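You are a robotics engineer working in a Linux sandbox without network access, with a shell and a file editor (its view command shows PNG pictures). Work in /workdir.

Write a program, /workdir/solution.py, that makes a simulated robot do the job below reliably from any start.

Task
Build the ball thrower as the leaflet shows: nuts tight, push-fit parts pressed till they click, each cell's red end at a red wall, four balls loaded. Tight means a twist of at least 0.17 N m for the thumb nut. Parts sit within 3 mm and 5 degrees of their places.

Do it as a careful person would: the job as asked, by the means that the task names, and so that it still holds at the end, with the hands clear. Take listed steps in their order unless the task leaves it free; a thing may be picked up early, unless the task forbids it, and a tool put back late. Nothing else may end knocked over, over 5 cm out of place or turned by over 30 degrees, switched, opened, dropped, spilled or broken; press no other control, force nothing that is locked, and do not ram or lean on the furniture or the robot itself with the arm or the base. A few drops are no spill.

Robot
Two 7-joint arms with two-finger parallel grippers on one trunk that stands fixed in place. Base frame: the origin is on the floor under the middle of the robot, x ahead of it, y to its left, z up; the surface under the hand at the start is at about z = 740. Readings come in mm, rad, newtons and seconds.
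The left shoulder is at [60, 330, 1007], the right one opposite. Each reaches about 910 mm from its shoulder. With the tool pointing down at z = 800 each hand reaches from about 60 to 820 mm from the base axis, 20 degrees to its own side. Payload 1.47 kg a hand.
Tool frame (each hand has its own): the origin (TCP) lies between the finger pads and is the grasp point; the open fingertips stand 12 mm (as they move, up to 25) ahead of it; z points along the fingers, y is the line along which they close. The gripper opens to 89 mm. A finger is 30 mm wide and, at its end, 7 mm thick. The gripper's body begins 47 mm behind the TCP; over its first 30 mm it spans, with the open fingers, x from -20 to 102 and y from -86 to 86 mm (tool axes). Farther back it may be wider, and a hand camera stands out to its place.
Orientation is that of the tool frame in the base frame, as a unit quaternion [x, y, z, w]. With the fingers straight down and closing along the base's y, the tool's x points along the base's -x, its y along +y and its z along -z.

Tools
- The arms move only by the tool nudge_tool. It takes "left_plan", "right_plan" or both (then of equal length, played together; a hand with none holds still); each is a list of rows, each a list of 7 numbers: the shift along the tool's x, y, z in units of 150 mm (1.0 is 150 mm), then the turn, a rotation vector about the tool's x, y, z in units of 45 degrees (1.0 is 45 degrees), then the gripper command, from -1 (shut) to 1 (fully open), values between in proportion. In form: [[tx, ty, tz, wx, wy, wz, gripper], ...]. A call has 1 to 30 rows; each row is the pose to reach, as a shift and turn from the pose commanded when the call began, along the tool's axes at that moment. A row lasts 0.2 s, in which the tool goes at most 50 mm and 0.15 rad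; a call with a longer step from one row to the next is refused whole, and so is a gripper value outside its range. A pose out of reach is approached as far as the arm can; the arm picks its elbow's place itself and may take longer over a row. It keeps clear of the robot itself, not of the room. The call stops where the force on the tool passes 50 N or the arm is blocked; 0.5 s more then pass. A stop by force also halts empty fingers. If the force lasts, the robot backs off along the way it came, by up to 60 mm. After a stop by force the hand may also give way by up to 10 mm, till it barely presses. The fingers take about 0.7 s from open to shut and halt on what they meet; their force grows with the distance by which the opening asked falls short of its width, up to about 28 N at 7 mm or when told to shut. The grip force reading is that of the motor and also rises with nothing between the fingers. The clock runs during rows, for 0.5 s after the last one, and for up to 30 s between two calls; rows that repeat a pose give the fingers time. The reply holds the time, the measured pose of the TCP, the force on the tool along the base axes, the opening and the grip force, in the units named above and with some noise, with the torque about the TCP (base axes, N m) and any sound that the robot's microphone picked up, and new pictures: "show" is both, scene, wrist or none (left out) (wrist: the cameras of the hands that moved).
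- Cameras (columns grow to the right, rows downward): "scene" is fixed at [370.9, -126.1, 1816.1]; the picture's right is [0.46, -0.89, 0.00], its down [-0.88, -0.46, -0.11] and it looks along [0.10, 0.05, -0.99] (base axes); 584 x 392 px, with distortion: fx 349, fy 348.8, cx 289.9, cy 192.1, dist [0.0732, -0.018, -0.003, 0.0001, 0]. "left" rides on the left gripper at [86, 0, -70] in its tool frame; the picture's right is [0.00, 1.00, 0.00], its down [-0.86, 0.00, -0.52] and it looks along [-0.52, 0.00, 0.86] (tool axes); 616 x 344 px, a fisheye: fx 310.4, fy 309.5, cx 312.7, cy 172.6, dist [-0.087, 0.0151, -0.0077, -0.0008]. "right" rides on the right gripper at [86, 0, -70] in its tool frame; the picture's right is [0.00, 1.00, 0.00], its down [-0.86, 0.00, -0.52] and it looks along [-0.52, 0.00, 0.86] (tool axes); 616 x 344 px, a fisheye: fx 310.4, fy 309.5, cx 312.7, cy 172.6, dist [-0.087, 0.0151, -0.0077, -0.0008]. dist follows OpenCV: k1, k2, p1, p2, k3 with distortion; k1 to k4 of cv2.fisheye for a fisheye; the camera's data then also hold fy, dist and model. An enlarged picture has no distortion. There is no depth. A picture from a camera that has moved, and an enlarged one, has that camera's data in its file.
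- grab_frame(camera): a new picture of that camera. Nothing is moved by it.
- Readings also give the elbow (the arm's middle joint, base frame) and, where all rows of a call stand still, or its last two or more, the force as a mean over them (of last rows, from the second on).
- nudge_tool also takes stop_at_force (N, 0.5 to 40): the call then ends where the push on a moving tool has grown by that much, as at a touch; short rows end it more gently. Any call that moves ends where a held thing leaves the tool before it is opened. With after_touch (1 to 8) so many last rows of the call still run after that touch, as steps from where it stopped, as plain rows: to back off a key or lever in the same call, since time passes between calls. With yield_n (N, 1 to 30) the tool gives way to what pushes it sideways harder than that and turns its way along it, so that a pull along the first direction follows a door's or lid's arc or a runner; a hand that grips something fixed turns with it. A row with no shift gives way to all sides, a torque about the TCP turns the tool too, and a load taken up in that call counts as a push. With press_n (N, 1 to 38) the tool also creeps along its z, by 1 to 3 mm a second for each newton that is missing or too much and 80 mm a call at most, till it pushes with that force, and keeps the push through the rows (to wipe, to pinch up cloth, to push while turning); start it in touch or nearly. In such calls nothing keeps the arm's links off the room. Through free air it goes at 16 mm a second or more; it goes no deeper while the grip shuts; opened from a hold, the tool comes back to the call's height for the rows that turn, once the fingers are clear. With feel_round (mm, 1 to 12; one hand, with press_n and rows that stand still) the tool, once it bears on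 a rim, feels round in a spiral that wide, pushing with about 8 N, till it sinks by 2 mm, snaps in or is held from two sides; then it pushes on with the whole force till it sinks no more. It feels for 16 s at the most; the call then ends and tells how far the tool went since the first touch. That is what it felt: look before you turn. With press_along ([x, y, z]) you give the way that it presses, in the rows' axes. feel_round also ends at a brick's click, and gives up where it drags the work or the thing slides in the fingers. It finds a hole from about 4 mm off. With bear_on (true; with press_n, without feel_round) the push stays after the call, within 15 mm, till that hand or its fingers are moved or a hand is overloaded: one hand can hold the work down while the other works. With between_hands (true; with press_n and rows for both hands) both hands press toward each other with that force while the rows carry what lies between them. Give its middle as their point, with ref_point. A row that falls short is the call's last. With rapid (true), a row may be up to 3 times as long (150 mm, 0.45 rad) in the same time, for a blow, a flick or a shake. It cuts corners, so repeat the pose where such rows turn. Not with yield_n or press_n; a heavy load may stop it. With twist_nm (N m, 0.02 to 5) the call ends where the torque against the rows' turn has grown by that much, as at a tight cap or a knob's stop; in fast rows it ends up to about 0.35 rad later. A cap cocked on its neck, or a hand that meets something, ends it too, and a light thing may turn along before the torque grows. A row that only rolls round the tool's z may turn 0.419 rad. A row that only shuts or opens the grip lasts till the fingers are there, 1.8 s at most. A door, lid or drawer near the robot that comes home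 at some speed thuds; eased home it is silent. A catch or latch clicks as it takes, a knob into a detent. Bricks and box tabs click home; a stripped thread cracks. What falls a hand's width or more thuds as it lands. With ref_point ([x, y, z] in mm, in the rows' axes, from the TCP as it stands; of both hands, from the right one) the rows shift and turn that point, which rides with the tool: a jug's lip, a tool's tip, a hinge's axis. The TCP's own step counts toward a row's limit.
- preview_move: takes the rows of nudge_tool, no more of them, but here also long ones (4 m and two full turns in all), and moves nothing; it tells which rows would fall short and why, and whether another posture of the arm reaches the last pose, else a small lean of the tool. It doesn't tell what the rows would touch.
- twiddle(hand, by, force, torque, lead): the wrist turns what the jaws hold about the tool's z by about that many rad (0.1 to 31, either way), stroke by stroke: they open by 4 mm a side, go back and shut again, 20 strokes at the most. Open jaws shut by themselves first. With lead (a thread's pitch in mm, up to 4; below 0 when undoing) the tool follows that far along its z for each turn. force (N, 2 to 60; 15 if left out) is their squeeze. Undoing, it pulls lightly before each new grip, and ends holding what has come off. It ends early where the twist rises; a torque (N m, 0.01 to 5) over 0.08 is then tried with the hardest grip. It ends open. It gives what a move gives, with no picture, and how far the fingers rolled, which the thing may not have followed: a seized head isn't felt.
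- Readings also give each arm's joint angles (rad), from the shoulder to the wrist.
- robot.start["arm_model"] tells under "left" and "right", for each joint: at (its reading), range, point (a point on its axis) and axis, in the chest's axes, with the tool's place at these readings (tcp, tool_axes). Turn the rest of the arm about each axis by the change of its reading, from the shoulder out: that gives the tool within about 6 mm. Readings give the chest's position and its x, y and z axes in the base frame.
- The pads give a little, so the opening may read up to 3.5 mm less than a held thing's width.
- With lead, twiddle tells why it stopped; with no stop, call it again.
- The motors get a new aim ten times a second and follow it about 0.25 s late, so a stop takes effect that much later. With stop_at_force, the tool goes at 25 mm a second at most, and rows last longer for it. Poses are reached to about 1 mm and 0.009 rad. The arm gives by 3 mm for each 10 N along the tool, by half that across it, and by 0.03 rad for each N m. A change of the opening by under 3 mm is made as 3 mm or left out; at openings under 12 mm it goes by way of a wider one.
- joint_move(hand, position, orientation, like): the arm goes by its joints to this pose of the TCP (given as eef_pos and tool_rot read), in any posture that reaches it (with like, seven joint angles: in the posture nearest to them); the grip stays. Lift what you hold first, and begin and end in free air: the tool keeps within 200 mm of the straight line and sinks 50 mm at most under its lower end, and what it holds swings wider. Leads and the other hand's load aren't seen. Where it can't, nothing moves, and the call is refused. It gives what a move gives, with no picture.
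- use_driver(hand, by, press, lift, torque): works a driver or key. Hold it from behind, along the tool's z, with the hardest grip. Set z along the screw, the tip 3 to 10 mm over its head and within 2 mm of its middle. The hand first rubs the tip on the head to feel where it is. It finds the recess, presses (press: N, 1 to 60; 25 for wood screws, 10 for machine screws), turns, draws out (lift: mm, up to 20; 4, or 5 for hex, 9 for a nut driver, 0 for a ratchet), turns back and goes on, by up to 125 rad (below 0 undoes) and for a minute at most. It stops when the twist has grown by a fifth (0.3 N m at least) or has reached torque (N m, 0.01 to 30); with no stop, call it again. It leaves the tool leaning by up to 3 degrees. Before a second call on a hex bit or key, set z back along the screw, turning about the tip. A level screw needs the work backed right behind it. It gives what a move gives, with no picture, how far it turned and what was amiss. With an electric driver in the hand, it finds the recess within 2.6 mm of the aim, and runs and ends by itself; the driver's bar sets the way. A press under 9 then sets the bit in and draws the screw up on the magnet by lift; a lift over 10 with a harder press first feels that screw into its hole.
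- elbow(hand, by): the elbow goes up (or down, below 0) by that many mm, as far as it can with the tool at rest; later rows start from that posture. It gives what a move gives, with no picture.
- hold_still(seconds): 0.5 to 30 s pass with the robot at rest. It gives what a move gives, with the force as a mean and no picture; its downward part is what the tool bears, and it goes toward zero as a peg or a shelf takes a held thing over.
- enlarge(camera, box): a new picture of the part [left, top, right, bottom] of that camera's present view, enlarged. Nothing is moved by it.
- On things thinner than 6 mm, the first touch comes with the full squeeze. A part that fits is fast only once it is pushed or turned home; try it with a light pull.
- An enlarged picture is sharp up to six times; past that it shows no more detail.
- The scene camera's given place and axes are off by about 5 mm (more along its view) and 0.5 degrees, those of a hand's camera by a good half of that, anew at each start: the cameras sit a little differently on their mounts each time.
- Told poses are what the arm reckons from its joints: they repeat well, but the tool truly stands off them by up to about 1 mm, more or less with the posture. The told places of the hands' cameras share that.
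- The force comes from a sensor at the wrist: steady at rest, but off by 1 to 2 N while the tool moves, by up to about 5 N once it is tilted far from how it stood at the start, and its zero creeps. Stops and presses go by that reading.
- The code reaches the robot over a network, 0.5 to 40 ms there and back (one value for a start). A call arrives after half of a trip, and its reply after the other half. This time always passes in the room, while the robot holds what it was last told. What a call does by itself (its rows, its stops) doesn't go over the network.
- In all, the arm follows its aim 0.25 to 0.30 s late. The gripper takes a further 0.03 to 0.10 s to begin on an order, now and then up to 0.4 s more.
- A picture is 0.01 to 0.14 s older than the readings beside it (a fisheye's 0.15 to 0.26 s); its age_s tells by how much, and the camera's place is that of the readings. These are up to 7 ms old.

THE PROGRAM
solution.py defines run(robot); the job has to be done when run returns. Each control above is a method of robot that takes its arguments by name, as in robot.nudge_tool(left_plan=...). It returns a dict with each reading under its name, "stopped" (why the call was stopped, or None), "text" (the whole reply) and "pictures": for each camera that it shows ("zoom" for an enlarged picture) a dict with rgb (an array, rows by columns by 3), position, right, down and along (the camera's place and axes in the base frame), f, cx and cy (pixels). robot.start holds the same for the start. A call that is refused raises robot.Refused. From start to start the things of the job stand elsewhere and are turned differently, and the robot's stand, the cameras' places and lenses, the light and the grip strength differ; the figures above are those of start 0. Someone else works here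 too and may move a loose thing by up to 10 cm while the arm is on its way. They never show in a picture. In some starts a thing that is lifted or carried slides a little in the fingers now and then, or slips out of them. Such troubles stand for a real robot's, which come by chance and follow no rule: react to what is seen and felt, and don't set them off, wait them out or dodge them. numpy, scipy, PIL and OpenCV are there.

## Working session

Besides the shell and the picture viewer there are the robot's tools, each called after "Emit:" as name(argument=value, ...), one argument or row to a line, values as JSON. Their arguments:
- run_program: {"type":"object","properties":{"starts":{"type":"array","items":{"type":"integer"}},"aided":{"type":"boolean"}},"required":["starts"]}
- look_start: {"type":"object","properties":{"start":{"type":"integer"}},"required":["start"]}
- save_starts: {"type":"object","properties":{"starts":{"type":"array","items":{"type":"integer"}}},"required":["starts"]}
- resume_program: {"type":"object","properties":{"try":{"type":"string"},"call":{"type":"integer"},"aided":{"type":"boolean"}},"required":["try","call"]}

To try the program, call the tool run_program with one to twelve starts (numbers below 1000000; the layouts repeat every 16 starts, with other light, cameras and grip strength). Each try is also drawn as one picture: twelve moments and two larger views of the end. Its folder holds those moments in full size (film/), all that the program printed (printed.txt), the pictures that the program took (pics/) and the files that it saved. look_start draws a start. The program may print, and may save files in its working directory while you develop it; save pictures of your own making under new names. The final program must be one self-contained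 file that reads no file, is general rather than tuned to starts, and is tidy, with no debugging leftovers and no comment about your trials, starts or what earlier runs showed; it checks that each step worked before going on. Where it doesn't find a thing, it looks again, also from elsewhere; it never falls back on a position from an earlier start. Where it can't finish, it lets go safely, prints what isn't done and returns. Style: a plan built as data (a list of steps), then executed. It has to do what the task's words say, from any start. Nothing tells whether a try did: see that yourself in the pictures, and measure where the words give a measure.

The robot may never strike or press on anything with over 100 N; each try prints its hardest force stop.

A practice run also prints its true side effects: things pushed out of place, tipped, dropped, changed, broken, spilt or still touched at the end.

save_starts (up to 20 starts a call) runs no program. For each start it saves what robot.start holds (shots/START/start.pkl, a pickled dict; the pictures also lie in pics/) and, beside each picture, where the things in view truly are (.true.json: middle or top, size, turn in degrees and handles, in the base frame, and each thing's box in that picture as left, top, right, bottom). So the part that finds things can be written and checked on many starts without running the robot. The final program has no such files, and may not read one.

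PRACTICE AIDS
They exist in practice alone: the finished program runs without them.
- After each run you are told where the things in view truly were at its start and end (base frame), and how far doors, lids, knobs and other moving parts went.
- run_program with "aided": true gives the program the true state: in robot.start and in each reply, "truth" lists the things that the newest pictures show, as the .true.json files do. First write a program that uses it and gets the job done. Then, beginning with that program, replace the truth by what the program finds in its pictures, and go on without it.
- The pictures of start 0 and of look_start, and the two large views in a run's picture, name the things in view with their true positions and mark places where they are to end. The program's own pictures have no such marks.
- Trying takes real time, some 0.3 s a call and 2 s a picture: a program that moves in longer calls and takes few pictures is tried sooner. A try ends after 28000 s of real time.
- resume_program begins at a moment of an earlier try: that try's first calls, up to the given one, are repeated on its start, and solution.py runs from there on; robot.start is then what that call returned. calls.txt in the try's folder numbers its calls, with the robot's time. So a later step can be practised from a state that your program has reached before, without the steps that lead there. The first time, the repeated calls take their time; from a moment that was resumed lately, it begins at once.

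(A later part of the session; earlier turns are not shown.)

```bash
cd /workdir; cat dev/sh.py; ls runs/035_start19/pics | sed -n 1,5p; ls runs/035_start19/pics | grep -E "^(37|38|40|44)" ; ls runs/035_start19/o3[78]* runs/035_start19/o4[04]*; cat src/30_view.py src/32_fit.py src/34_find.py
```

```text
import sys,numpy as np
from PIL import Image,ImageDraw
cols=int(sys.argv[1]); size=int(sys.argv[2]); ims=[]
for f in sys.argv[3:]:
    im=Image.open(f).convert('RGB'); im.thumbnail((size,size)); c=Image.new('RGB',(size,im.size[1])); c.paste(im); ImageDraw.Draw(c).text((4,4),f[-22:],fill=(255,255,0)); ims.append(np.array(c))
h=max(i.shape[0] for i in ims); ims=[np.pad(i,((0,h-i.shape[0]),(0,0),(0,0))) for i in ims]; ims+=[np.zeros_like(ims[0])]*(-len(ims)%cols)
Image.fromarray(np.vstack([np.hstack(ims[i:i+cols]) for i in range(0,len(ims),cols)])).save('/tmp/o.png')
000_left.json
000_left.png
000_right.json
000_right.png
000_scene.json
372_zoom.json
372_zoom.png
382_zoom.json
382_zoom.png
384_right.json
384_right.png
385_zoom.json
385_zoom.png
388_zoom.json
388_zoom.png
402_zoom.json
402_zoom.png
404_right.json
404_right.png
405_zoom.json
405_zoom.png
408_zoom.json
408_zoom.png
442_right.json
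442_right.png
443_zoom.json
443_zoom.png
446_zoom.json
446_zoom.png
449_zoom.json
449_zoom.png
runs/035_start19/o371_inspect.jpg
runs/035_start19/o377_knob.jpg
runs/035_start19/o381_locate.jpg
runs/035_start19/o386_load.jpg
runs/035_start19/o400_load.jpg
runs/035_start19/o409_locate.jpg
runs/035_start19/o445_base.jpg
runs/035_start19/o449_locate.jpg
# ---------------------------------------------------------------- pictures

# Each colour against the mat's: the logs of red / green, of blue / green and of the brightness, with their spreads.
TINTS = {WOOD: ((0.45, -0.02, 0.55), (0.12, 0.1, 0.35)), GREY: ((0.31, 0.24, -0.15), (0.13, 0.11, 0.4)),
         DARK: ((0.25, 0.19, -0.95), (0.2, 0.13, 0.4)), WHITE: ((0.25, 0.22, 0.8), (0.11, 0.09, 0.35)),
         RED: ((1.1, 0.2, 0.3), (0.3, 0.15, 0.5)), ORANGE: ((0.93, -0.6, 0.4), (0.2, 0.22, 0.5)),
         YELLOW: ((0.38, -0.75, 0.3), (0.15, 0.3, 0.5)), LIME: ((-0.07, -0.5, 0.5), (0.13, 0.17, 0.4)),
         TEAL: ((-0.52, 0.27, 0.3), (0.2, 0.13, 0.45)), BLUE: ((-0.05, 0.85, 0.2), (0.28, 0.25, 0.55)),
         MAT: ((0.0, 0.0, -0.1), (0.07, 0.06, 0.35))}


class View:
    """One picture and its camera; told is where the robot says that the camera was, mount corrects that."""

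    def __init__(self, picture, mount=Pose(), mat=(-0.24, -0.2, 4.5)):
        self.rgb = np.ascontiguousarray(picture["rgb"])
        axes = np.stack([picture[k] for k in ("right", "down", "along")], 1)
        self.told = Pose(picture["position"], Rotation.from_matrix(axes).as_matrix())
        self.camera = self.told * mount
        self.focal = np.array([picture["f"], picture.get("fy", picture["f"])], float)
        self.centre = np.array([picture["cx"], picture["cy"]], float)
        self.model, self.dist = picture.get("model"), picture.get("dist")
        self.size = np.array(self.rgb.shape[1::-1])
        self.smooth = {}
        logs = np.log(self.blurred(0.7 if self.model else 1.5) + 8)
        self.tones = np.dstack([logs[..., 0] - logs[..., 1], logs[..., 2] - logs[..., 1], logs.max(-1)])
        self.mat, some = np.array(mat), self.tones[::4, ::4].reshape(-1, 3)
        for _ in range(4):
            green = np.linalg.norm(some[:, :2] - self.mat[:2], axis=1) < 0.13
            if green.mean() > 0.02:
                self.mat = np.median(some[green], 0)

    def gains(self):
        """For each colour and pixel, from -1 to 1: whether the pixel has that colour rather than another."""
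        tones = np.moveaxis(self.tones - np.float32(self.mat), -1, 0).copy()
        likely = np.zeros((MAT + 1, *tones.shape[1:]), np.float32)
        for colour, (means, spreads) in TINTS.items():
            likely[colour] = np.exp(-0.5 * sum(((tone - mean) / spread) ** 2 for tone, mean, spread in zip(tones, means, spreads)))
        rivals = likely.sum(0) - likely + 0.012
        for colour, kin in ((GREY, DARK), (DARK, GREY), (YELLOW, ORANGE), (ORANGE, YELLOW), (WHITE, GREY)):
            rivals[colour] -= 0.9 * likely[kin]
        gains = (likely - rivals) / (likely + rivals)
        gains[ANY] = -0.3 * gains[MAT]
        return gains

    def sample(self, maps, points, layer=0, outside=0):
        """The maps' values where these points appear."""
        pixels = self.project(points)
        u, v = np.moveaxis(np.clip(pixels + 0.5, 0, self.size - 1).astype(int), -1, 0)
        return np.where(self.within(pixels, 0), maps.reshape(-1, *self.size[::-1])[layer, v, u], outside)

    def edge_gaps(self):
        """For each of twelve directions and each pixel, the distance to the nearest edge that faces that way."""
        across, downward = (cv2.Sobel(np.log(self.blurred(1.5) + 25), -1, *axis) for axis in ((1, 0), (0, 1)))
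        edge = cv2.Canny(np.int16(1000 * across), np.int16(1000 * downward), 150, 300, L2gradient=True) > 0
        twice = np.arctan2(2 * dot(across, downward), dot(across, across) - dot(downward, downward))
        return np.array([cv2.distanceTransform(np.uint8(~edge | (np.cos(twice - k * np.pi / 6) < 0.85)), cv2.DIST_L2, 3)
                         for k in range(12)])

    def off_edges(self, points, tangents):
        """How far (px) these points appear from edges that run along their tangents."""
        along = self.project(points + tangents) - self.project(points)
        facing = np.round(np.arctan2(along[..., 0], -along[..., 1]) * 12 / np.pi).astype(int) % 12
        return self.sample(self.edge_gaps, points, facing, 100)

    def project(self, points, camera=None):
        camera = camera or self.camera
        q = (points - camera.p) @ camera.R
        if self.model == "fisheye":
            r = np.hypot(q[..., 0], q[..., 1]) + 1e-9
            t = np.arctan2(r, q[..., 2])
            bent = t * np.polyval([*self.dist[::-1], 1], np.minimum(t, 1.15) ** 2)
            flat = q[..., :2] * (np.where(t < 1.15, bent, 50) / r)[..., None]
        else:
            flat = q[..., :2] / np.maximum(q[..., 2:], 1e-3)
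            if self.model:
                flat = flat * np.polyval([self.dist[1], self.dist[0], 1], np.minimum((flat ** 2).sum(-1), 1.5))[..., None]
        return flat * self.focal + self.centre

    def within(self, pixels, margin=3):
        return ((pixels > margin) & (pixels < self.size - 1 - margin)).all(-1)

    def scale(self, point):
        """Pixels for a millimetre at that point."""
        return self.focal[0] / np.linalg.norm(point - self.camera.p)

    def blurred(self, sigma):
        sigma = max(0.7, round(sigma * 2) / 2)
        if sigma not in self.smooth:
            self.smooth[sigma] = cv2.GaussianBlur(self.rgb.astype(np.float32), (0, 0), sigma)
        return self.smooth[sigma]

    def steps(self, pixels, normals, reach, sigma):
        """Offsets along the normals (px), and how sharply the colour changes there."""
        pitch = max(0.5, sigma / 2)
        offsets = np.arange(-np.ceil(reach / pitch) - 2, np.ceil(reach / pitch) + 3) * pitch
        profile = 0
        for aside in (-1.5 * sigma, 0, 1.5 * sigma):
            at = (pixels + aside * normals[:, ::-1] * [1, -1])[:, None] + offsets[:, None] * normals[:, None]
            profile = profile + cv2.remap(self.blurred(sigma), at.astype(np.float32), None, cv2.INTER_LINEAR,
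                                          borderMode=cv2.BORDER_REPLICATE)
        change = (profile[:, 2:] - profile[:, :-2]) / (profile.mean(1, keepdims=True) + 75)
        return offsets[1:-1], np.linalg.norm(change, axis=-1) * max(sigma, 1) / (2 * pitch)


def edge_points(view, shape, pose, others, most=700):
    """The shape's edge points that the view can see (in the shape's frame), with their tangents."""
    points, tangents, seen = shape.outline(pose.inverse()(view.camera.p))
    index = np.flatnonzero(seen & view.within(view.project(pose(points)), 6))
    index = index[::len(index) // (2 * most) + 1]
    index = index[~hidden(pose(points[index]), view.camera.p, [(shape, pose), *others])]
    return points[index], tangents[index]


def edges_across(view, pixels, normals, scale, reach, keep):
    """The sharpest edges within reach along each normal: their offsets (mm) and how plain they are (0 to 1)."""
    offsets, sharp = view.steps(pixels, normals, reach * scale, float(np.clip(0.2 * scale, 0.7, 2.0)))
    a, b, c = sharp[:, :-2], sharp[:, 1:-1], sharp[:, 2:]
    height = np.where((b >= a) & (b > c), b, 0)
    place = offsets[1:-1] + np.clip(0.5 * (a - c) / (a - 2 * b + c - 1e-9), -0.5, 0.5) * (offsets[1] - offsets[0])
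    best = np.argsort(-height, 1)[:, :keep]
    height = np.take_along_axis(height, best, 1)
    plain = 0.7 * np.clip((height - 0.012) / 0.03, 0, 1) + 0.3 * np.clip((height - 0.04) / 0.1, 0, 1)
    return np.take_along_axis(place, best, 1) / scale, plain


def best_state(slopes, places, plain, state, reach):
    """Searches for the state (in units of the spread) that lays the most model edges on picture edges."""
    chance = np.random.default_rng(0)
    grid = np.arange(-reach - 1, reach + 1.01, 0.08)
    rows, tried = np.arange(len(slopes)), state[None]
    for blur, stride, children in ((0.9, 0.5 * reach, 1500), (0.8, 0.8, 40), (0.6, 0.6, 40), (0.45, 0.4, 40),
                                   (0.3, 0.25, 40), (0.25, 0.15, 40)):
        table = (plain[..., None] * np.exp(-0.5 * ((grid - places[..., None]) / blur) ** 2)).max(1)
        table[:, [0, -1]] = 0
        shape = np.linalg.cholesky(np.linalg.inv(np.eye(6) + 2 * slopes.T @ slopes / (len(slopes) * stride ** 2)))
        steps = chance.standard_normal((children, len(tried), 6)) @ shape.T
        tried = np.vstack([tried, (tried + steps).reshape(-1, 6)])
        index = np.clip(((tried - state) @ slopes.T - grid[0]) / 0.08 + 0.5, 0, len(grid) - 1).astype(int)
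        merit = table[rows, index].mean(1) - 0.006 * (tried ** 2).sum(1)
        tried = tried[np.argsort(-merit)[:16]]
    return tried[0]


def fit(view, shape, guess, spread, others=(), reach=4.0, axes=np.eye(3), start=None):
    """Fits a shape's edges to a picture. spread: the guess's likely error along (mm) and about (degrees) the axes.

    Returns the pose and the share of the edges that the picture bears out.
    """
    spread = np.r_[spread[:3], np.radians(spread[3:])]
    both, about = np.kron(np.eye(2), axes), guess(shape.middle)
    state, weights = np.zeros(6), np.zeros(1)
    if start is not None:
        state = both.T @ np.r_[start(shape.middle) - about, Rotation.from_matrix(start.R @ guess.R.T).as_rotvec()] / spread

    def posed(state):
        return guess.changed(both @ (state * spread), about)

    for wide in (reach, 0, 0) if reach < 2.5 else (reach, 1.5, 0, 0):
        pose = posed(state)
        points, tangents = edge_points(view, shape, pose, others, 250 if wide else 700)
        if len(points) < 12:
            return pose, 0.0
        pixels, scale = view.project(pose(points)), view.scale(pose(points).mean(0))
        normals = unit(view.project(pose(points + 0.1 * tangents)) - pixels)[:, ::-1] * [1, -1]
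        slopes = np.stack([((view.project(posed(state + nudge)(points)) - pixels) * normals).sum(1)
                           for nudge in 0.01 * np.eye(6)], 1) / (0.01 * scale)
        places, plain = edges_across(view, pixels, normals, scale, wide + 1, 6 if wide else 3)
        if wide:
            state = best_state(slopes, places, plain, state, wide)
            continue
        first, blur = state, max(0.17, 0.6 / scale)
        for _ in range(5):
            misses = places - (slopes @ (state - first))[:, None]
            merit = plain / (1 + (misses / blur) ** 2) ** 2
            weights, misses = merit.max(1), misses[np.arange(len(misses)), merit.argmax(1)]
            trust = weights / (0.25 * blur) ** 2 * min(1.0, 40 / (weights.sum() + 1e-9))
            state = state + np.linalg.solve(slopes.T @ (slopes * trust[:, None]) + np.eye(6),
                                            slopes.T @ (trust * misses) - state)
    return posed(state), float(weights.mean())


# ---------------------------------------------------------------- finding parts by their colours

def resting(shape, R, at, level):
    """The shape turned by R, with its middle over the point at and its lowest point on the level."""
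    lowest = (shape.points @ R[2]).min()
    return Pose([*(at[:2] - (R @ shape.middle)[:2]), level - lowest], R)


@functools.lru_cache(maxsize=None)
def rests(kind):
    """The turns in which a part can lie on a flat top, the one that it has in the thrower first."""
    points = kind.shape.points - kind.shape.points.mean(0)
    chance, found = np.random.default_rng(0), [kind.upright]
    for up in (Z, -Z, X, -X, Y, -Y) if kind.period else (Z, -Z, X):
        for stride in np.repeat((0.1, 0.05, 0.02, 0.005), 3):
            tried = unit(np.vstack([up, up + stride * chance.standard_normal((30, 3)) * (1, bool(kind.period), 1)]))
            up = tried[np.argmax((points @ tried.T).min(0))]
        if all(angle_between(up, R[2]) > 25 for R in found) and kind is not BALL:
            found.append(Rotation.align_vectors([Z], [up])[0].as_matrix())
    return found


def laid_flat(kind, pose, eye, level):
    """The pose in which it would lie flat on the level and look nearly the same from the eye, or None."""
    if kind is BALL:
        pose = Pose(pose.p)
    for up in (R[2] for R in rests(kind)):
        if not kind.period:
            up = np.r_[unit(pose.R[2, :2]) * np.hypot(*up[:2]), up[2]]
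        if angle_between(up, pose.R[2]) < 15:
            R, middle = Rotation.align_vectors([Z], [pose.R @ up])[0].as_matrix() @ pose.R, pose(kind.shape.middle)
            height = resting(kind.shape, R, middle, level)(kind.shape.middle)[2]
            return resting(kind.shape, R, eye + (middle - eye) * (height - eye[2]) / (middle[2] - eye[2]), level)
    return None


def unexplained(view, solids):
    """The view's gain for every colour, less what the known solids account for."""
    gains, known = view.gains, np.zeros(view.size[::-1], bool)
    for shape, pose in solids:
        points = pose(shape.points)
        pixels = view.project(points)
        inside = view.within(pixels, -10)
        if inside.any():
            reach = (shape.step + 1.5) * view.scale(points[inside].mean(0)) + 1
            for colour in set(shape.colours[inside]):
                dots = np.ones(known.shape, np.uint8)
                dots[tuple(np.clip(pixels[inside & (shape.colours == colour)], 0, view.size - 1).astype(int).T[::-1])] = 0
                known |= (cv2.distanceTransform(dots, cv2.DIST_L2, 3) < reach) & (gains[colour] > -0.5)
    return np.where(known, np.minimum(gains, 0), gains)


def colour_spots(view, gains, kind, grid, count):
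    """Those points of the grid at which the part's main colour shows most, the best first."""
    if not len(grid):
        return []
    area = (kind.shape.colours == kind.colour).sum() * kind.shape.step ** 2
    radius = np.sqrt(area / 4 / np.pi)
    blur = 0.45 * radius * view.scale(grid[np.argmin(np.linalg.norm(grid - view.camera.p, axis=1))])
    merit = view.sample(cv2.GaussianBlur(np.maximum(gains[kind.colour], 0), (0, 0), blur), grid)
    merit *= view.sample(gains[kind.colour], grid) > 0
    spots = []
    while len(spots) < count and merit.max() > 0.12:
        spots.append(grid[merit.argmax()])
        merit[np.linalg.norm(grid - spots[-1], axis=1) < max(1.5 * radius, kind.shape.radius)] = 0
    return spots


def spread_over(items, count):
    return items[np.linspace(0, len(items) - 1, count).astype(int)]


@functools.lru_cache(maxsize=None)
def aspects(kind):
    """Directions all round a part, and what shows from each, reckoned from the middle of its main colour.

    That is: its area, bits of its skin with their colours, and bits of its edges with their tangents.
    """
    shape, middle, k = kind.shape, kind.coloured, np.arange(300) + 0.5
    up, round_about = 1 - 2 * k / len(k), k * np.pi * (3 - 5 ** 0.5)
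    ways = np.stack([np.sqrt(1 - up ** 2) * np.cos(round_about), np.sqrt(1 - up ** 2) * np.sin(round_about), up], 1)
    skin, cell, far, found = shape.points - middle, max(1.4 * shape.step, shape.radius / 35), 190 + shape.radius, []
    ways = ways[up > 0.3] if kind is BASE else ways
    for way in ways:
        order, across, eye = np.argsort(-skin @ way), unit(np.cross(way, [0.6, 0.8, 0.0])), middle + far * way
        flat = skin[order] @ np.transpose([across, np.cross(way, across)]) / (1 - skin[order] @ way / far)[:, None]
        nearest = order[np.unique(np.round(flat / cell) @ (1000, 1), return_index=True)[1]]
        points, tangents, real = shape.outline(eye)
        edges = spread_over(np.flatnonzero(real), 250)
        edges = spread_over(edges[~shape.hides(points[edges], eye)], 80)
        some = spread_over(nearest, 700 if kind is BASE else 200)
        found.append((len(nearest) * cell ** 2, skin[some], shape.colours[some], points[edges] - middle, tangents[edges]))
    return ways, *map(np.array, zip(*found))


def evolve(view, gains, kind, poses, rounds, loose):
    """Breeds poses of the middle of a part's main colour toward those that explain the picture best.

    rounds: for each, the stride, the children of each pose, and how many are kept. Unless the part is loose,
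    they only slide and spin. Returns the part's distinct poses, the best first, each with how well its colours show.
    """
    ways, areas, skins, colours, edges, tangents = aspects(kind)
    eye, chance, radius = view.camera.p, np.random.default_rng(0), min(kind.shape.radius, 80)
    R, p, most = poses.R[:, None], poses.p[:, None], None
    for stride, children, keep in rounds:
        dice = stride * chance.standard_normal((len(R), children, 7)) * (np.arange(children) > 0)[:, None]
        twist = dice[..., :3] * ((0.17, 0.17, 0.17) if loose else (0, 0, 0.3))
        R = Rotation.from_rotvec(twist.reshape(-1, 3)).as_matrix().reshape(*twist.shape, 3) @ R
        p = p + ((0.05 * radius + 1.5) * dice[..., 3:6] + 12 * dice[..., 6:] * unit(p - eye) if loose
                 else 0.3 * radius * dice[..., 3:6] * (1, 1, 0))
        way, axes = (np.einsum("abij,abi->abj", R, eye - p) @ ways.T).argmax(-1), np.swapaxes(R, -1, -2)
        gain = view.sample(gains, p[:, :, None] + skins[way] @ axes, colours[way]).mean(-1)
        merit = gain * areas[way] / dot(p - eye, p - eye)
        most = most or max(merit.max(), 1e-9)
        if loose:
            points = p[:, :, None] + edges[way] @ axes
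            off = view.off_edges(points, tangents[way] @ axes) / (view.scale(p[0, 0]) * radius * (0.015 + 0.04 * stride))
            merit += 3 * most * np.exp(-0.5 * off ** 2).mean(-1)
        kept = np.argsort(-merit.max(1))[:keep]
        kept = kept, merit.argmax(1)[kept]
        R, p, shares = R[kept][:, None], p[kept][:, None], (gain / np.where(colours == ANY, 0.15, 1).mean(1)[way])[kept]
    found = []
    for share, R, p in zip(shares, R[:, 0], p[:, 0]):
        pose = Pose(p - R @ kind.coloured, R)
        if all(np.any(np.greater(kind.nearest(other, pose).gap(pose), (5, 15))) for _, other in found):
            found.append((share, pose))
    return found


def on_sight(view, spot, R, anchors, heights):
    """Poses turned by R whose origins are at these heights, and whose anchors appear where the spot does."""
    eye, anchors = view.camera.p, (R @ anchors[..., None])[..., 0]
    return Pose(eye + np.outer((heights + anchors[:, 2] - eye[2]) / (spot - eye)[2], spot - eye) - anchors, R)


def flat_poses(view, gains, kind, spot, turns, levels):
    """Poses that explain the colours round a spot, for a part that lies in one of these turns on one of the levels."""
    lying = Pose.stack([resting(kind.shape, turn(Z, yaw) @ R, spot, level) for R in turns for level in levels
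                        for yaw in range(0, 360 if kind.period or abs(R[2, 2]) < 0.9 else 1, 15)]) * Pose(kind.coloured)
    chance, anchors = np.random.default_rng(0), kind.shape.points[kind.shape.colours == kind.colour] - kind.coloured
    lying = lying[np.arange(max(150, 25 * len(lying.p))) % len(lying.p)]
    poses = on_sight(view, spot, lying.R, chance.choice(anchors, len(lying.p)), lying.p[:, 2])
    rounds = ((0, 1, 15 * len(turns) + 15), (0.7, 30, 30), (0.5, 30, 20), (0.3, 30, 15), (0.2, 30, 12), (0.1, 30, 12), (0.05, 30, 12))
    return evolve(view, gains, kind, poses, rounds, False)


def loose_poses(view, gains, kind, spot, low, high, count=4000):
    """Poses that explain the colours and edges round a spot, for a part that leans any way between two heights."""
    chance, skin = np.random.default_rng(0), kind.shape.points[kind.shape.colours == kind.colour] - kind.coloured
    anchors = chance.choice(skin, count) * chance.random((count, 1))
    poses = on_sight(view, spot, Rotation.random(count, 0).as_matrix(), anchors, chance.uniform(low, high, count))
    rounds = ((1, 1, 600), (1, 10, 300), (0.8, 10, 150), (0.7, 15, 80), (0.5, 20, 50), (0.4, 30, 30), (0.3, 30, 20),
              (0.2, 30, 15), (0.1, 30, 15), (0.1, 30, 15))
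    return evolve(view, gains, kind, poses, rounds, True)


def agreement(view, shape, pose, others):
    """The share of the shape's skin in view that has its colour there, and the share of it that is in view."""
    some = slice(None, None, np.sum(shape.colours != ANY) // 1200 + 1)
    points, coloured = pose(shape.points[some]), shape.colours[some] != ANY
    weight = np.maximum((shape.normals[some] @ pose.R.T * unit(view.camera.p - points)).sum(1) - 0.15, 0)
    weight[weight > 0] *= ~hidden(points[weight > 0], view.camera.p, [(shape, pose)])
    shown = weight * view.within(view.project(points))
    shown[shown > 0] *= ~hidden(points[shown > 0], view.camera.p, others)
    gains = view.sample(view.gains, points, shape.colours[some])
    return (float(shown @ (coloured * (gains + 1) / 2) / (shown @ coloured + 1e-9)),
            float(min(shown.sum() / (weight.sum() + 1e-9), shown @ coloured / (weight @ coloured + 1e-9))))


def greenness(view, middle, others):
    """How green the picture is where a ball with that middle would show, be it through the tube's haze."""
    points = middle + BALL.shape.points[BALL.shape.normals @ unit(view.camera.p - middle) > 0.7]
    points = points[view.within(view.project(points)) & ~hidden(points, view.camera.p, others)]
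    return -float(np.median(view.sample(view.tones[..., :2].sum(-1), points))) if len(points) else np.nan
```

```bash
cd /workdir; cat src/50_bench.py
```

```text
# ---------------------------------------------------------------- what is on the bench

@dataclass(eq=False)
class Thing:
    kind: Kind
    state: str = "lost"    # lost, loose, held or fitted
    pose: Pose = None      # where it was last seen
    flat: bool = True      # whether it lies flat on the mat
    step: Step = None      # the step that it is fitted for
    home: bool = False     # whether it has clicked, or is tight
    missed: list = field(default_factory=list)   # the tool's poses in the grasps that failed on it

    @property
    def solid(self):
        return self.kind.shape, self.pose

    @property
    def middle(self):
        return self.pose(self.kind.shape.middle)

    def corners(self, margin=0.0):
        return self.pose(self.kind.shape.corners(margin))


@dataclass
class Sighting:
    """A part's pose as a picture shows it."""
    kind: Kind
    pose: Pose
    flat: bool
    support: float    # the share of its edges that the picture bears out
    match: float      # the share of its skin that has the right colour
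    in_view: float    # the share of its skin that is neither hidden nor outside the picture

    @property
    def merit(self):
        return (self.support + 0.5 * self.match + 0.08 * self.flat) * min(1, 0.3 + self.in_view)

    @property
    def likely(self):
        edges = self.support / self.kind.usual
        return self.in_view > 0.2 and (edges > 0.62 and self.match > 0.55 or edges > 0.9 and self.match > 0.35)

    @property
    def sure(self):
        return self.likely and self.support > 0.82 * self.kind.usual


class Bench:
    """The mat and the kit, as far as they have been seen."""

    def __init__(self):
        self.base = Thing(BASE)
        self.things = [self.base] + [Thing(step.kind) for step in PLAN]
        self.level = TABLE + 5   # the height of the mat's top
        self.floor = np.stack(np.meshgrid(np.arange(150, 1000, 4.0), np.arange(-800, 800, 4.0)), -1)
        self.bare = np.zeros(self.floor.shape[:2], bool)
        self.mat = self.mat_size = None

    @property
    def grid(self):
        return np.dstack([self.floor, np.full(self.bare.shape, self.level)])

    def those(self, *states, kind=None):
        return [thing for thing in self.things if thing.state in states and kind in (None, thing.kind)]

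    def solids(self, *but):
        return [thing.solid for thing in self.those("loose", "fitted") if thing not in but]

    def obstacles(self, part):
        """What the fingers must keep clear of when they take that part."""
        solids, along = self.solids(part), part.pose.R[:, 2]
        if part.kind is CELL and abs(along[2]) < 0.2:
            solids.append((PEGS, Pose((*part.middle[:2], self.level), turn(Z, np.degrees(np.arctan2(along[1], along[0]))))))
        return solids

    def skyline(self, berth=28, loose_berth=28):
        """A function that tells for points how high the highest thing within berth of each one's place is."""
        def cells(points):
            index = np.clip(((points[..., 1::-1] - self.floor[0, 0, ::-1]) / 4 + 0.5).astype(int), 0, np.subtract(self.bare.shape, 1))
            return index[..., 0], index[..., 1]

        heights = np.full(self.bare.shape, self.level + 8)
        for thing in self.things:
            if thing.pose and thing.state != "held":
                skin, tops = thing.pose(thing.kind.shape.points), np.zeros(self.bare.shape, np.float32)
                np.maximum.at(tops, cells(skin), skin[:, 2])
                width = 2 * ((berth if thing.state == "fitted" else loose_berth) // 4) + 1
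                heights = np.maximum(heights, cv2.dilate(tops, np.ones((width, width))))
        return lambda points: heights[cells(points)]

    def missing(self):
        return [kind for kind in KINDS if self.those("lost", kind=kind)]

    # ---- the mat

    def note_mat(self, view):
        """Notes where the bare mat shows, and the oblong that all of it fills: its x runs to the right, its y away."""
        grid = self.grid
        green = view.sample(view.gains, grid, MAT) * (unit(view.camera.p - grid)[..., 2] > 0.4) > 0.5
        self.bare |= cv2.morphologyEx(green.astype(np.uint8), cv2.MORPH_OPEN, np.ones((3, 3))) > 0
        count, patches, stats, _ = cv2.connectedComponentsWithStats(cv2.dilate(self.bare.astype(np.uint8), np.ones((5, 5))))
        if count > 1:
            cells = self.floor[(patches == 1 + stats[1:, cv2.CC_STAT_AREA].argmax()) & self.bare]
            middle, size, heading = cv2.minAreaRect(cells.astype(np.float32))
            self.mat = Pose((*middle, self.level), turn(Z, wrap(heading + 90 * (size[0] > size[1]), 180) - 90))
            self.mat_size = np.array([max(size), min(size)])

    def off_mat(self, points):
        return (abs(self.mat.inverse()(points)[..., :2]) - self.mat_size / 2).max(-1)

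    def into_leaflet(self, points):
        """How far the points reach into the room behind the mat, where the leaflet leans."""
        _, back, up = np.moveaxis(self.mat.inverse()(points), -1, 0)
        return back - self.mat_size[1] / 2 - 25 - 0.25 * up

    def fresh_gains(self, view, solids):
        """The view's gains for what is not known yet, without the table's wood and the leaflet's white."""
        gains = unexplained(view, solids)
        for colour, (sides, back) in ((WOOD, (0, 0)), (WHITE, (200, 22))):
            (left, front), (right, rear) = -self.mat_size / 2 - sides, self.mat_size / 2 + (sides, back)
            corners = [(left, front, 0), (right, front, 0), (right, rear, 0), (left, rear, 0)]
            rim = np.vstack([np.linspace(a, b, 40) for a, b in zip(corners, corners[1:] + corners[:1])])
            within = cv2.fillPoly(np.zeros(view.size[::-1], np.uint8),
                                  [np.clip(view.project(self.mat(rim)), -3000, 3000).astype(np.int32)], 1)
            gains[colour][within == 0] = -0.5
        return gains

    def free_spots(self, part, R):
        """The roomiest bare places on the mat for the part, turned by R."""
        taken, shape = ~self.bare, part.kind.shape
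        for thing in self.those("loose", "fitted"):
            if thing is not part:
                local = thing.pose.inverse()(np.dstack([self.floor, np.full(taken.shape, thing.middle[2])]))
                taken |= ((local > thing.kind.shape.low - 5) & (local < thing.kind.shape.high + 5)).all(-1)
        room = 4 * cv2.distanceTransform((~taken).astype(np.uint8), cv2.DIST_L2, 5)
        spots = []
        while room.max() > np.hypot(*(R @ (shape.points - shape.middle).T)[:2]).max() + 14 and len(spots) < 10:
            spots.append(self.grid.reshape(-1, 3)[room.argmax()])
            room[np.linalg.norm(self.floor - spots[-1][:2], axis=-1) < 50] = 0
        return spots

    # ---- the base

    def thrower(self, *but):
        return Assembly(BASE.shape, [(thing.kind.shape, self.base.pose.inverse() * thing.pose)
                                     for thing in self.those("fitted") if thing not in but and thing.kind is not BALL])

    def set_level(self, level):
        for thing in self.those("loose", "fitted"):
            thing.pose = thing.pose.raised(level - self.level)
        self.level = level

    def set_base(self, at, heading):
        """Puts the base, and with it all that is fitted, flat on the mat."""
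        pose = Pose((*at[:2], self.level), turn(Z, heading))
        for thing in self.those("fitted"):
            thing.pose = pose * self.base.pose.inverse() * thing.pose
        self.base.pose, self.base.state = pose, "loose"

    def over_base(self, point):
        return self.base.pose is not None and (abs(self.base.pose.inverse()(point)[:2]) < BASE.shape.high[:2] + 15).all()

    def measure_base(self, view, focus, others, *but):
        """Measures the base round the focus, a point in its frame; others: solids that are in the way.

        A picture tells distances poorly, so the base is moved along the line of sight onto the mat. Returns that shift.
        """
        others, thrower = others + self.solids(self.base, *self.those("fitted"), *but), self.thrower(*but)
        near, far = (fit(view, thrower, self.base.pose, (doubt, doubt, 2, 0.2, 0.2, doubt / 3), others, 2 * doubt)
                     for doubt in (2, 7))
        seen, support = far if far[1] > max(near[1] + 0.02, 0.27) else near
        if support < 0.21:
            self.base.state = "lost"
            raise Trouble("the base is not where it was")
        sight = seen(focus) - view.camera.p
        shift = sight * (self.level + focus[2] - seen(focus)[2]) / sight[2]
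        self.set_base(seen(focus) + shift - turn(Z, seen.heading) @ focus, seen.heading)
        return shift

    def misfit(self, part, step):
        """How far the part is from that step's place: sideways, upward and in degrees."""
        seat = part.kind.nearest(self.base.pose * step.seat, part.pose)
        off = part.middle - seat(part.kind.shape.middle)
        return float(np.hypot(*off[:2])), float(off[2]), seat.gap(part.pose)[1]

    def seated(self, step):
        """The part that is in that step's seat, or None."""
        for part in self.those("fitted", "loose", kind=step.kind):
            if part.step is step and part.state == "fitted":
                return part
        for part in self.those("loose", kind=step.kind):
            aside, above, askew = self.misfit(part, step)
            if aside < 3.5 and -5 - step.inside < above < step.inside + 1 and askew < 8:
                part.state, part.step = "fitted", step
                return part
        return None

    # ---- the loose parts

    def borne(self, kind, pose, solids):
        """Whether something would bear a part at that pose: the table, the mat, a low stand on it, or one of the solids."""
        points = pose(kind.shape.points[::5])
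        height, room = points[:, 2].min() - self.level, clearance(points, solids)
        return height > (-5 if self.off_mat(points).max() < 0 else -13) and room > -4 and (height < 16 or room < 6)

    def measure(self, view, kind, guess, others, doubt=3.0):
        """Fits a loose part, both as lying flat on the mat and as propped up."""
        tries = [(guess * Pose(slide * X), (doubt, doubt, doubt, 3, 3, 5), False)
                 for slide in ((0, -5, 5, -10, 10) if kind is PLATE else (0,))]
        for pose in [laid_flat(kind, pose, view.camera.p, self.level) for pose, _, _ in tries]:
            if pose:
                tries.append((pose, (doubt, doubt, 0.1 if self.base.pose else 4, 0.1, 0.1, 5), True))
        sightings, shape = [], self.thrower() if kind is BASE else kind.shape
        for pose, spread, flat in tries:
            pose, support = fit(view, shape, pose, spread, others, doubt + 2)
            support *= 1 if flat or kind is BASE or self.borne(kind, pose, others) else 0.6
            sightings.append(Sighting(kind, pose, flat, support, *agreement(view, shape, pose, others)))
        return max(sightings, key=lambda sighting: sighting.merit)

    def identify(self, view, kind, guess, turns, others):
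        """The best reading of an enlarged picture as a part of that kind, somewhere near the guess.

        With more than one turn that it may lie in, it may also be propped up on other things.
        """
        gains, ticks = self.fresh_gains(view, others), np.linspace(-1, 1, 41) * kind.shape.radius
        near = guess(kind.coloured) + np.stack(np.meshgrid(ticks, ticks, [0]), -1).reshape(-1, 3)
        guesses = [guess]
        for spot in colour_spots(view, gains, kind, near, 1):
            guesses += [pose for _, pose in flat_poses(view, gains, kind, spot, turns, self.tops(spot))[:2 + len(turns)]]
            if len(turns) > 1:
                top = self.skyline()(np.linspace(spot, (spot + view.camera.p) / 2)).max() + kind.shape.radius
                guesses += [pose for _, pose in loose_poses(view, gains, kind, spot, self.level, min(top, self.level + 130))[:6]]
        best = self.best_of(view, kind, guesses, others)
        if not best.sure:
            best = self.best_of(view, kind, [best.pose], others)
        if kind.period == 360 and abs(best.pose.R[2, 2]) > 0.9 and best.match > 0.5 and best.support < 0.95 * kind.usual:
            spins = range(0, 360, 20 if kind is FEEDER else 180)
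            best = self.best_of(view, kind, [best.pose * Pose(R=turn(Z, spin)) for spin in spins], others)
        return best

    def best_of(self, view, kind, guesses, others):
        return max((self.measure(view, kind, guess, others, 3 + kind.shape.radius / 25) for guess in guesses),
                   key=lambda sighting: sighting.merit)

    def tops(self, spot):
        """The heights at which something may lie there."""
        if self.base.state == "loose" and self.over_base(spot):
            return [self.level, self.level + DECK]
        return [self.level if self.off_mat(spot) < 10 else TABLE]

    def forget_gone(self, view, fingers):
        """Gives up the loose things that the picture plainly shows are no longer in their places."""
        for thing in self.those("loose"):
            steep = unit(view.camera.p - thing.middle)[2] > 0.6
            if thing is not self.base and steep and view.scale(thing.middle) * thing.kind.shape.radius > 14:
                match, in_view = agreement(view, *thing.solid, [fingers, *self.solids(thing)])
                if in_view > 0.7 and match < 0.25:
                    thing.state = "lost"

    def discover(self, arm, view, tumbled):
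        """Looks for the missing things in the arm's wide picture, and checks each find in an enlarged one."""
        for kind in self.missing():
            turns = rests(kind)[:None if tumbled and kind is not BASE else 1]
            others = [arm.fingers, *self.solids(*(self.those("fitted") if kind is BASE else ()))]
            gains, sightings = self.fresh_gains(view, others), []
            grid = self.grid.reshape(-1, 3) + (0 if tumbled else kind.coloured[2]) * Z
            grid = grid[(unit(view.camera.p - grid)[:, 2] > 0.66) & (self.into_leaflet(grid) < 10)
                        & (self.off_mat(grid) < (300 if tumbled else 40))]
            wanted = len(self.those("lost", kind=kind))
            guesses = [flat_poses(view, gains, kind, spot, turns, self.tops(spot))[0]
                       for spot in colour_spots(view, gains, kind, grid, wanted + 2)]
            if kind is BASE and self.base.pose and view.within(view.project(self.base.middle), 50):
                guesses = [(1, self.base.pose), *((1, guess) for _, guess in guesses)]
            for share, guess in guesses:
                if share > 0.15 and sum(each.sure for each in sightings) < wanted:
                    found = [(kind.shape, each.pose) for each in sightings if each.sure]
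                    if clearance(guess(kind.shape.middle)[None], found) > 3:
                        close = arm.look_at(guess(kind.shape.corners(10)))
                        sightings.append(self.identify(close, kind, guess, turns, others + found))
            for sighting in sorted(sightings, key=lambda each: -each.merit):
                self.adopt(sighting)

    def adopt(self, sighting):
        kind, middle = sighting.kind, sighting.pose(sighting.kind.shape.middle)
        lost = self.those("lost", kind=kind)
        if not (lost and sighting.likely and sighting.in_view > 0.65 and self.into_leaflet(middle) < 20):
            return
        if kind is BASE:
            self.set_level(self.level if self.base.pose else sighting.pose.p[2])
            self.set_base(sighting.pose.p, sighting.pose.heading)
        elif clearance(middle[None], self.solids()) > 1:
            thing = min(lost, key=lambda thing: np.linalg.norm(thing.middle - middle) if thing.pose else np.inf)
            thing.state, thing.pose, thing.flat = "loose", sighting.pose, sighting.flat
```

```bash
cd /workdir/runs/035_start19; cat ../../dev/t14.py | head -40; ls pics | grep png | sed -n '95,140p' | tr '\n' ' '; python3 ../../dev/sh.py 3 420 o377_knob.jpg o381_locate.jpg o386_load.jpg o400_load.jpg o409_locate.jpg o449_locate.jpg
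```

```text
__name__='x'; exec(open('/workdir/dev/t10.py').read())
import glob,os
@functools.lru_cache(None)
def picmap(run):
    num=lambda f:int(''.join(c for c in os.path.basename(f).split('_')[0] if c.isdigit()))
    vs=sorted(num(f) for f in glob.glob(f'/workdir/runs/{run}/v*.pk')); ps=sorted((f[:-4] for f in glob.glob(f'/workdir/runs/{run}/pics/*.png') if num(f)>0),key=num)
    if len(ps)==len(vs)+1: ps=ps[1:]
    if len(vs)!=len(ps): print('picture count differs',len(vs),len(ps))
    return dict(zip(vs,ps))
def getv(run,n):
    side,m,green,pose,w=pickle.load(open(f'/workdir/runs/{run}/v{n:03d}.pk','rb'))[:5]
    v=View(load(picmap(run)[n]),Pose(m),green); v.n=n; v.fingers=(hand_shape(round(w),False),Pose(*pose)); return v
def wides(run): return [n for n,f in picmap(run).items() if not f.endswith('zoom')]
def draw(v,things,occ=(),k=1):
    im=cv2.resize((255*(v.rgb/255.)**0.65).astype(np.uint8),None,fx=k,fy=k,interpolation=cv2.INTER_CUBIC)
    for (sh,po),col in zip(things,[(255,0,255),(0,255,255),(255,255,0)]*9):
        P,T=edge_points(v,sh,po,[t for t in things if t[1] is not po]+list(occ),3000)
        for q in v.project(po(P)): cv2.circle(im,tuple((((q+.5)*k-.5)*16).astype(int)),13,col,-1,cv2.LINE_AA,4)
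    return im[::-1,::-1,::-1]
def gm(v,c): return np.repeat(((v.gains[c]+1)*127).astype(np.uint8)[...,None],3,2)[::-1,::-1]
365_zoom.png 368_zoom.png 372_zoom.png 382_zoom.png 384_right.png 385_zoom.png 388_zoom.png 392_zoom.png 402_zoom.png 404_right.png 405_zoom.png 408_zoom.png 410_zoom.png 419_zoom.png 421_right.png 424_right.png 425_zoom.png 428_right.png 429_zoom.png 433_zoom.png 435_zoom.png 442_right.png 443_zoom.png 446_zoom.png 449_zoom.png 458_right.png 459_zoom.png 462_zoom.png 464_zoom.png 473_zoom.png 481_zoom.png 490_zoom.png 496_right.png 497_zoom.png 500_right.png 501_zoom.png 504_zoom.png 506_zoom.png 515_zoom.png 523_zoom.png 532_zoom.png 538_right.png 539_zoom.png 542_right.png 543_zoom.png 546_zoom.png 
```

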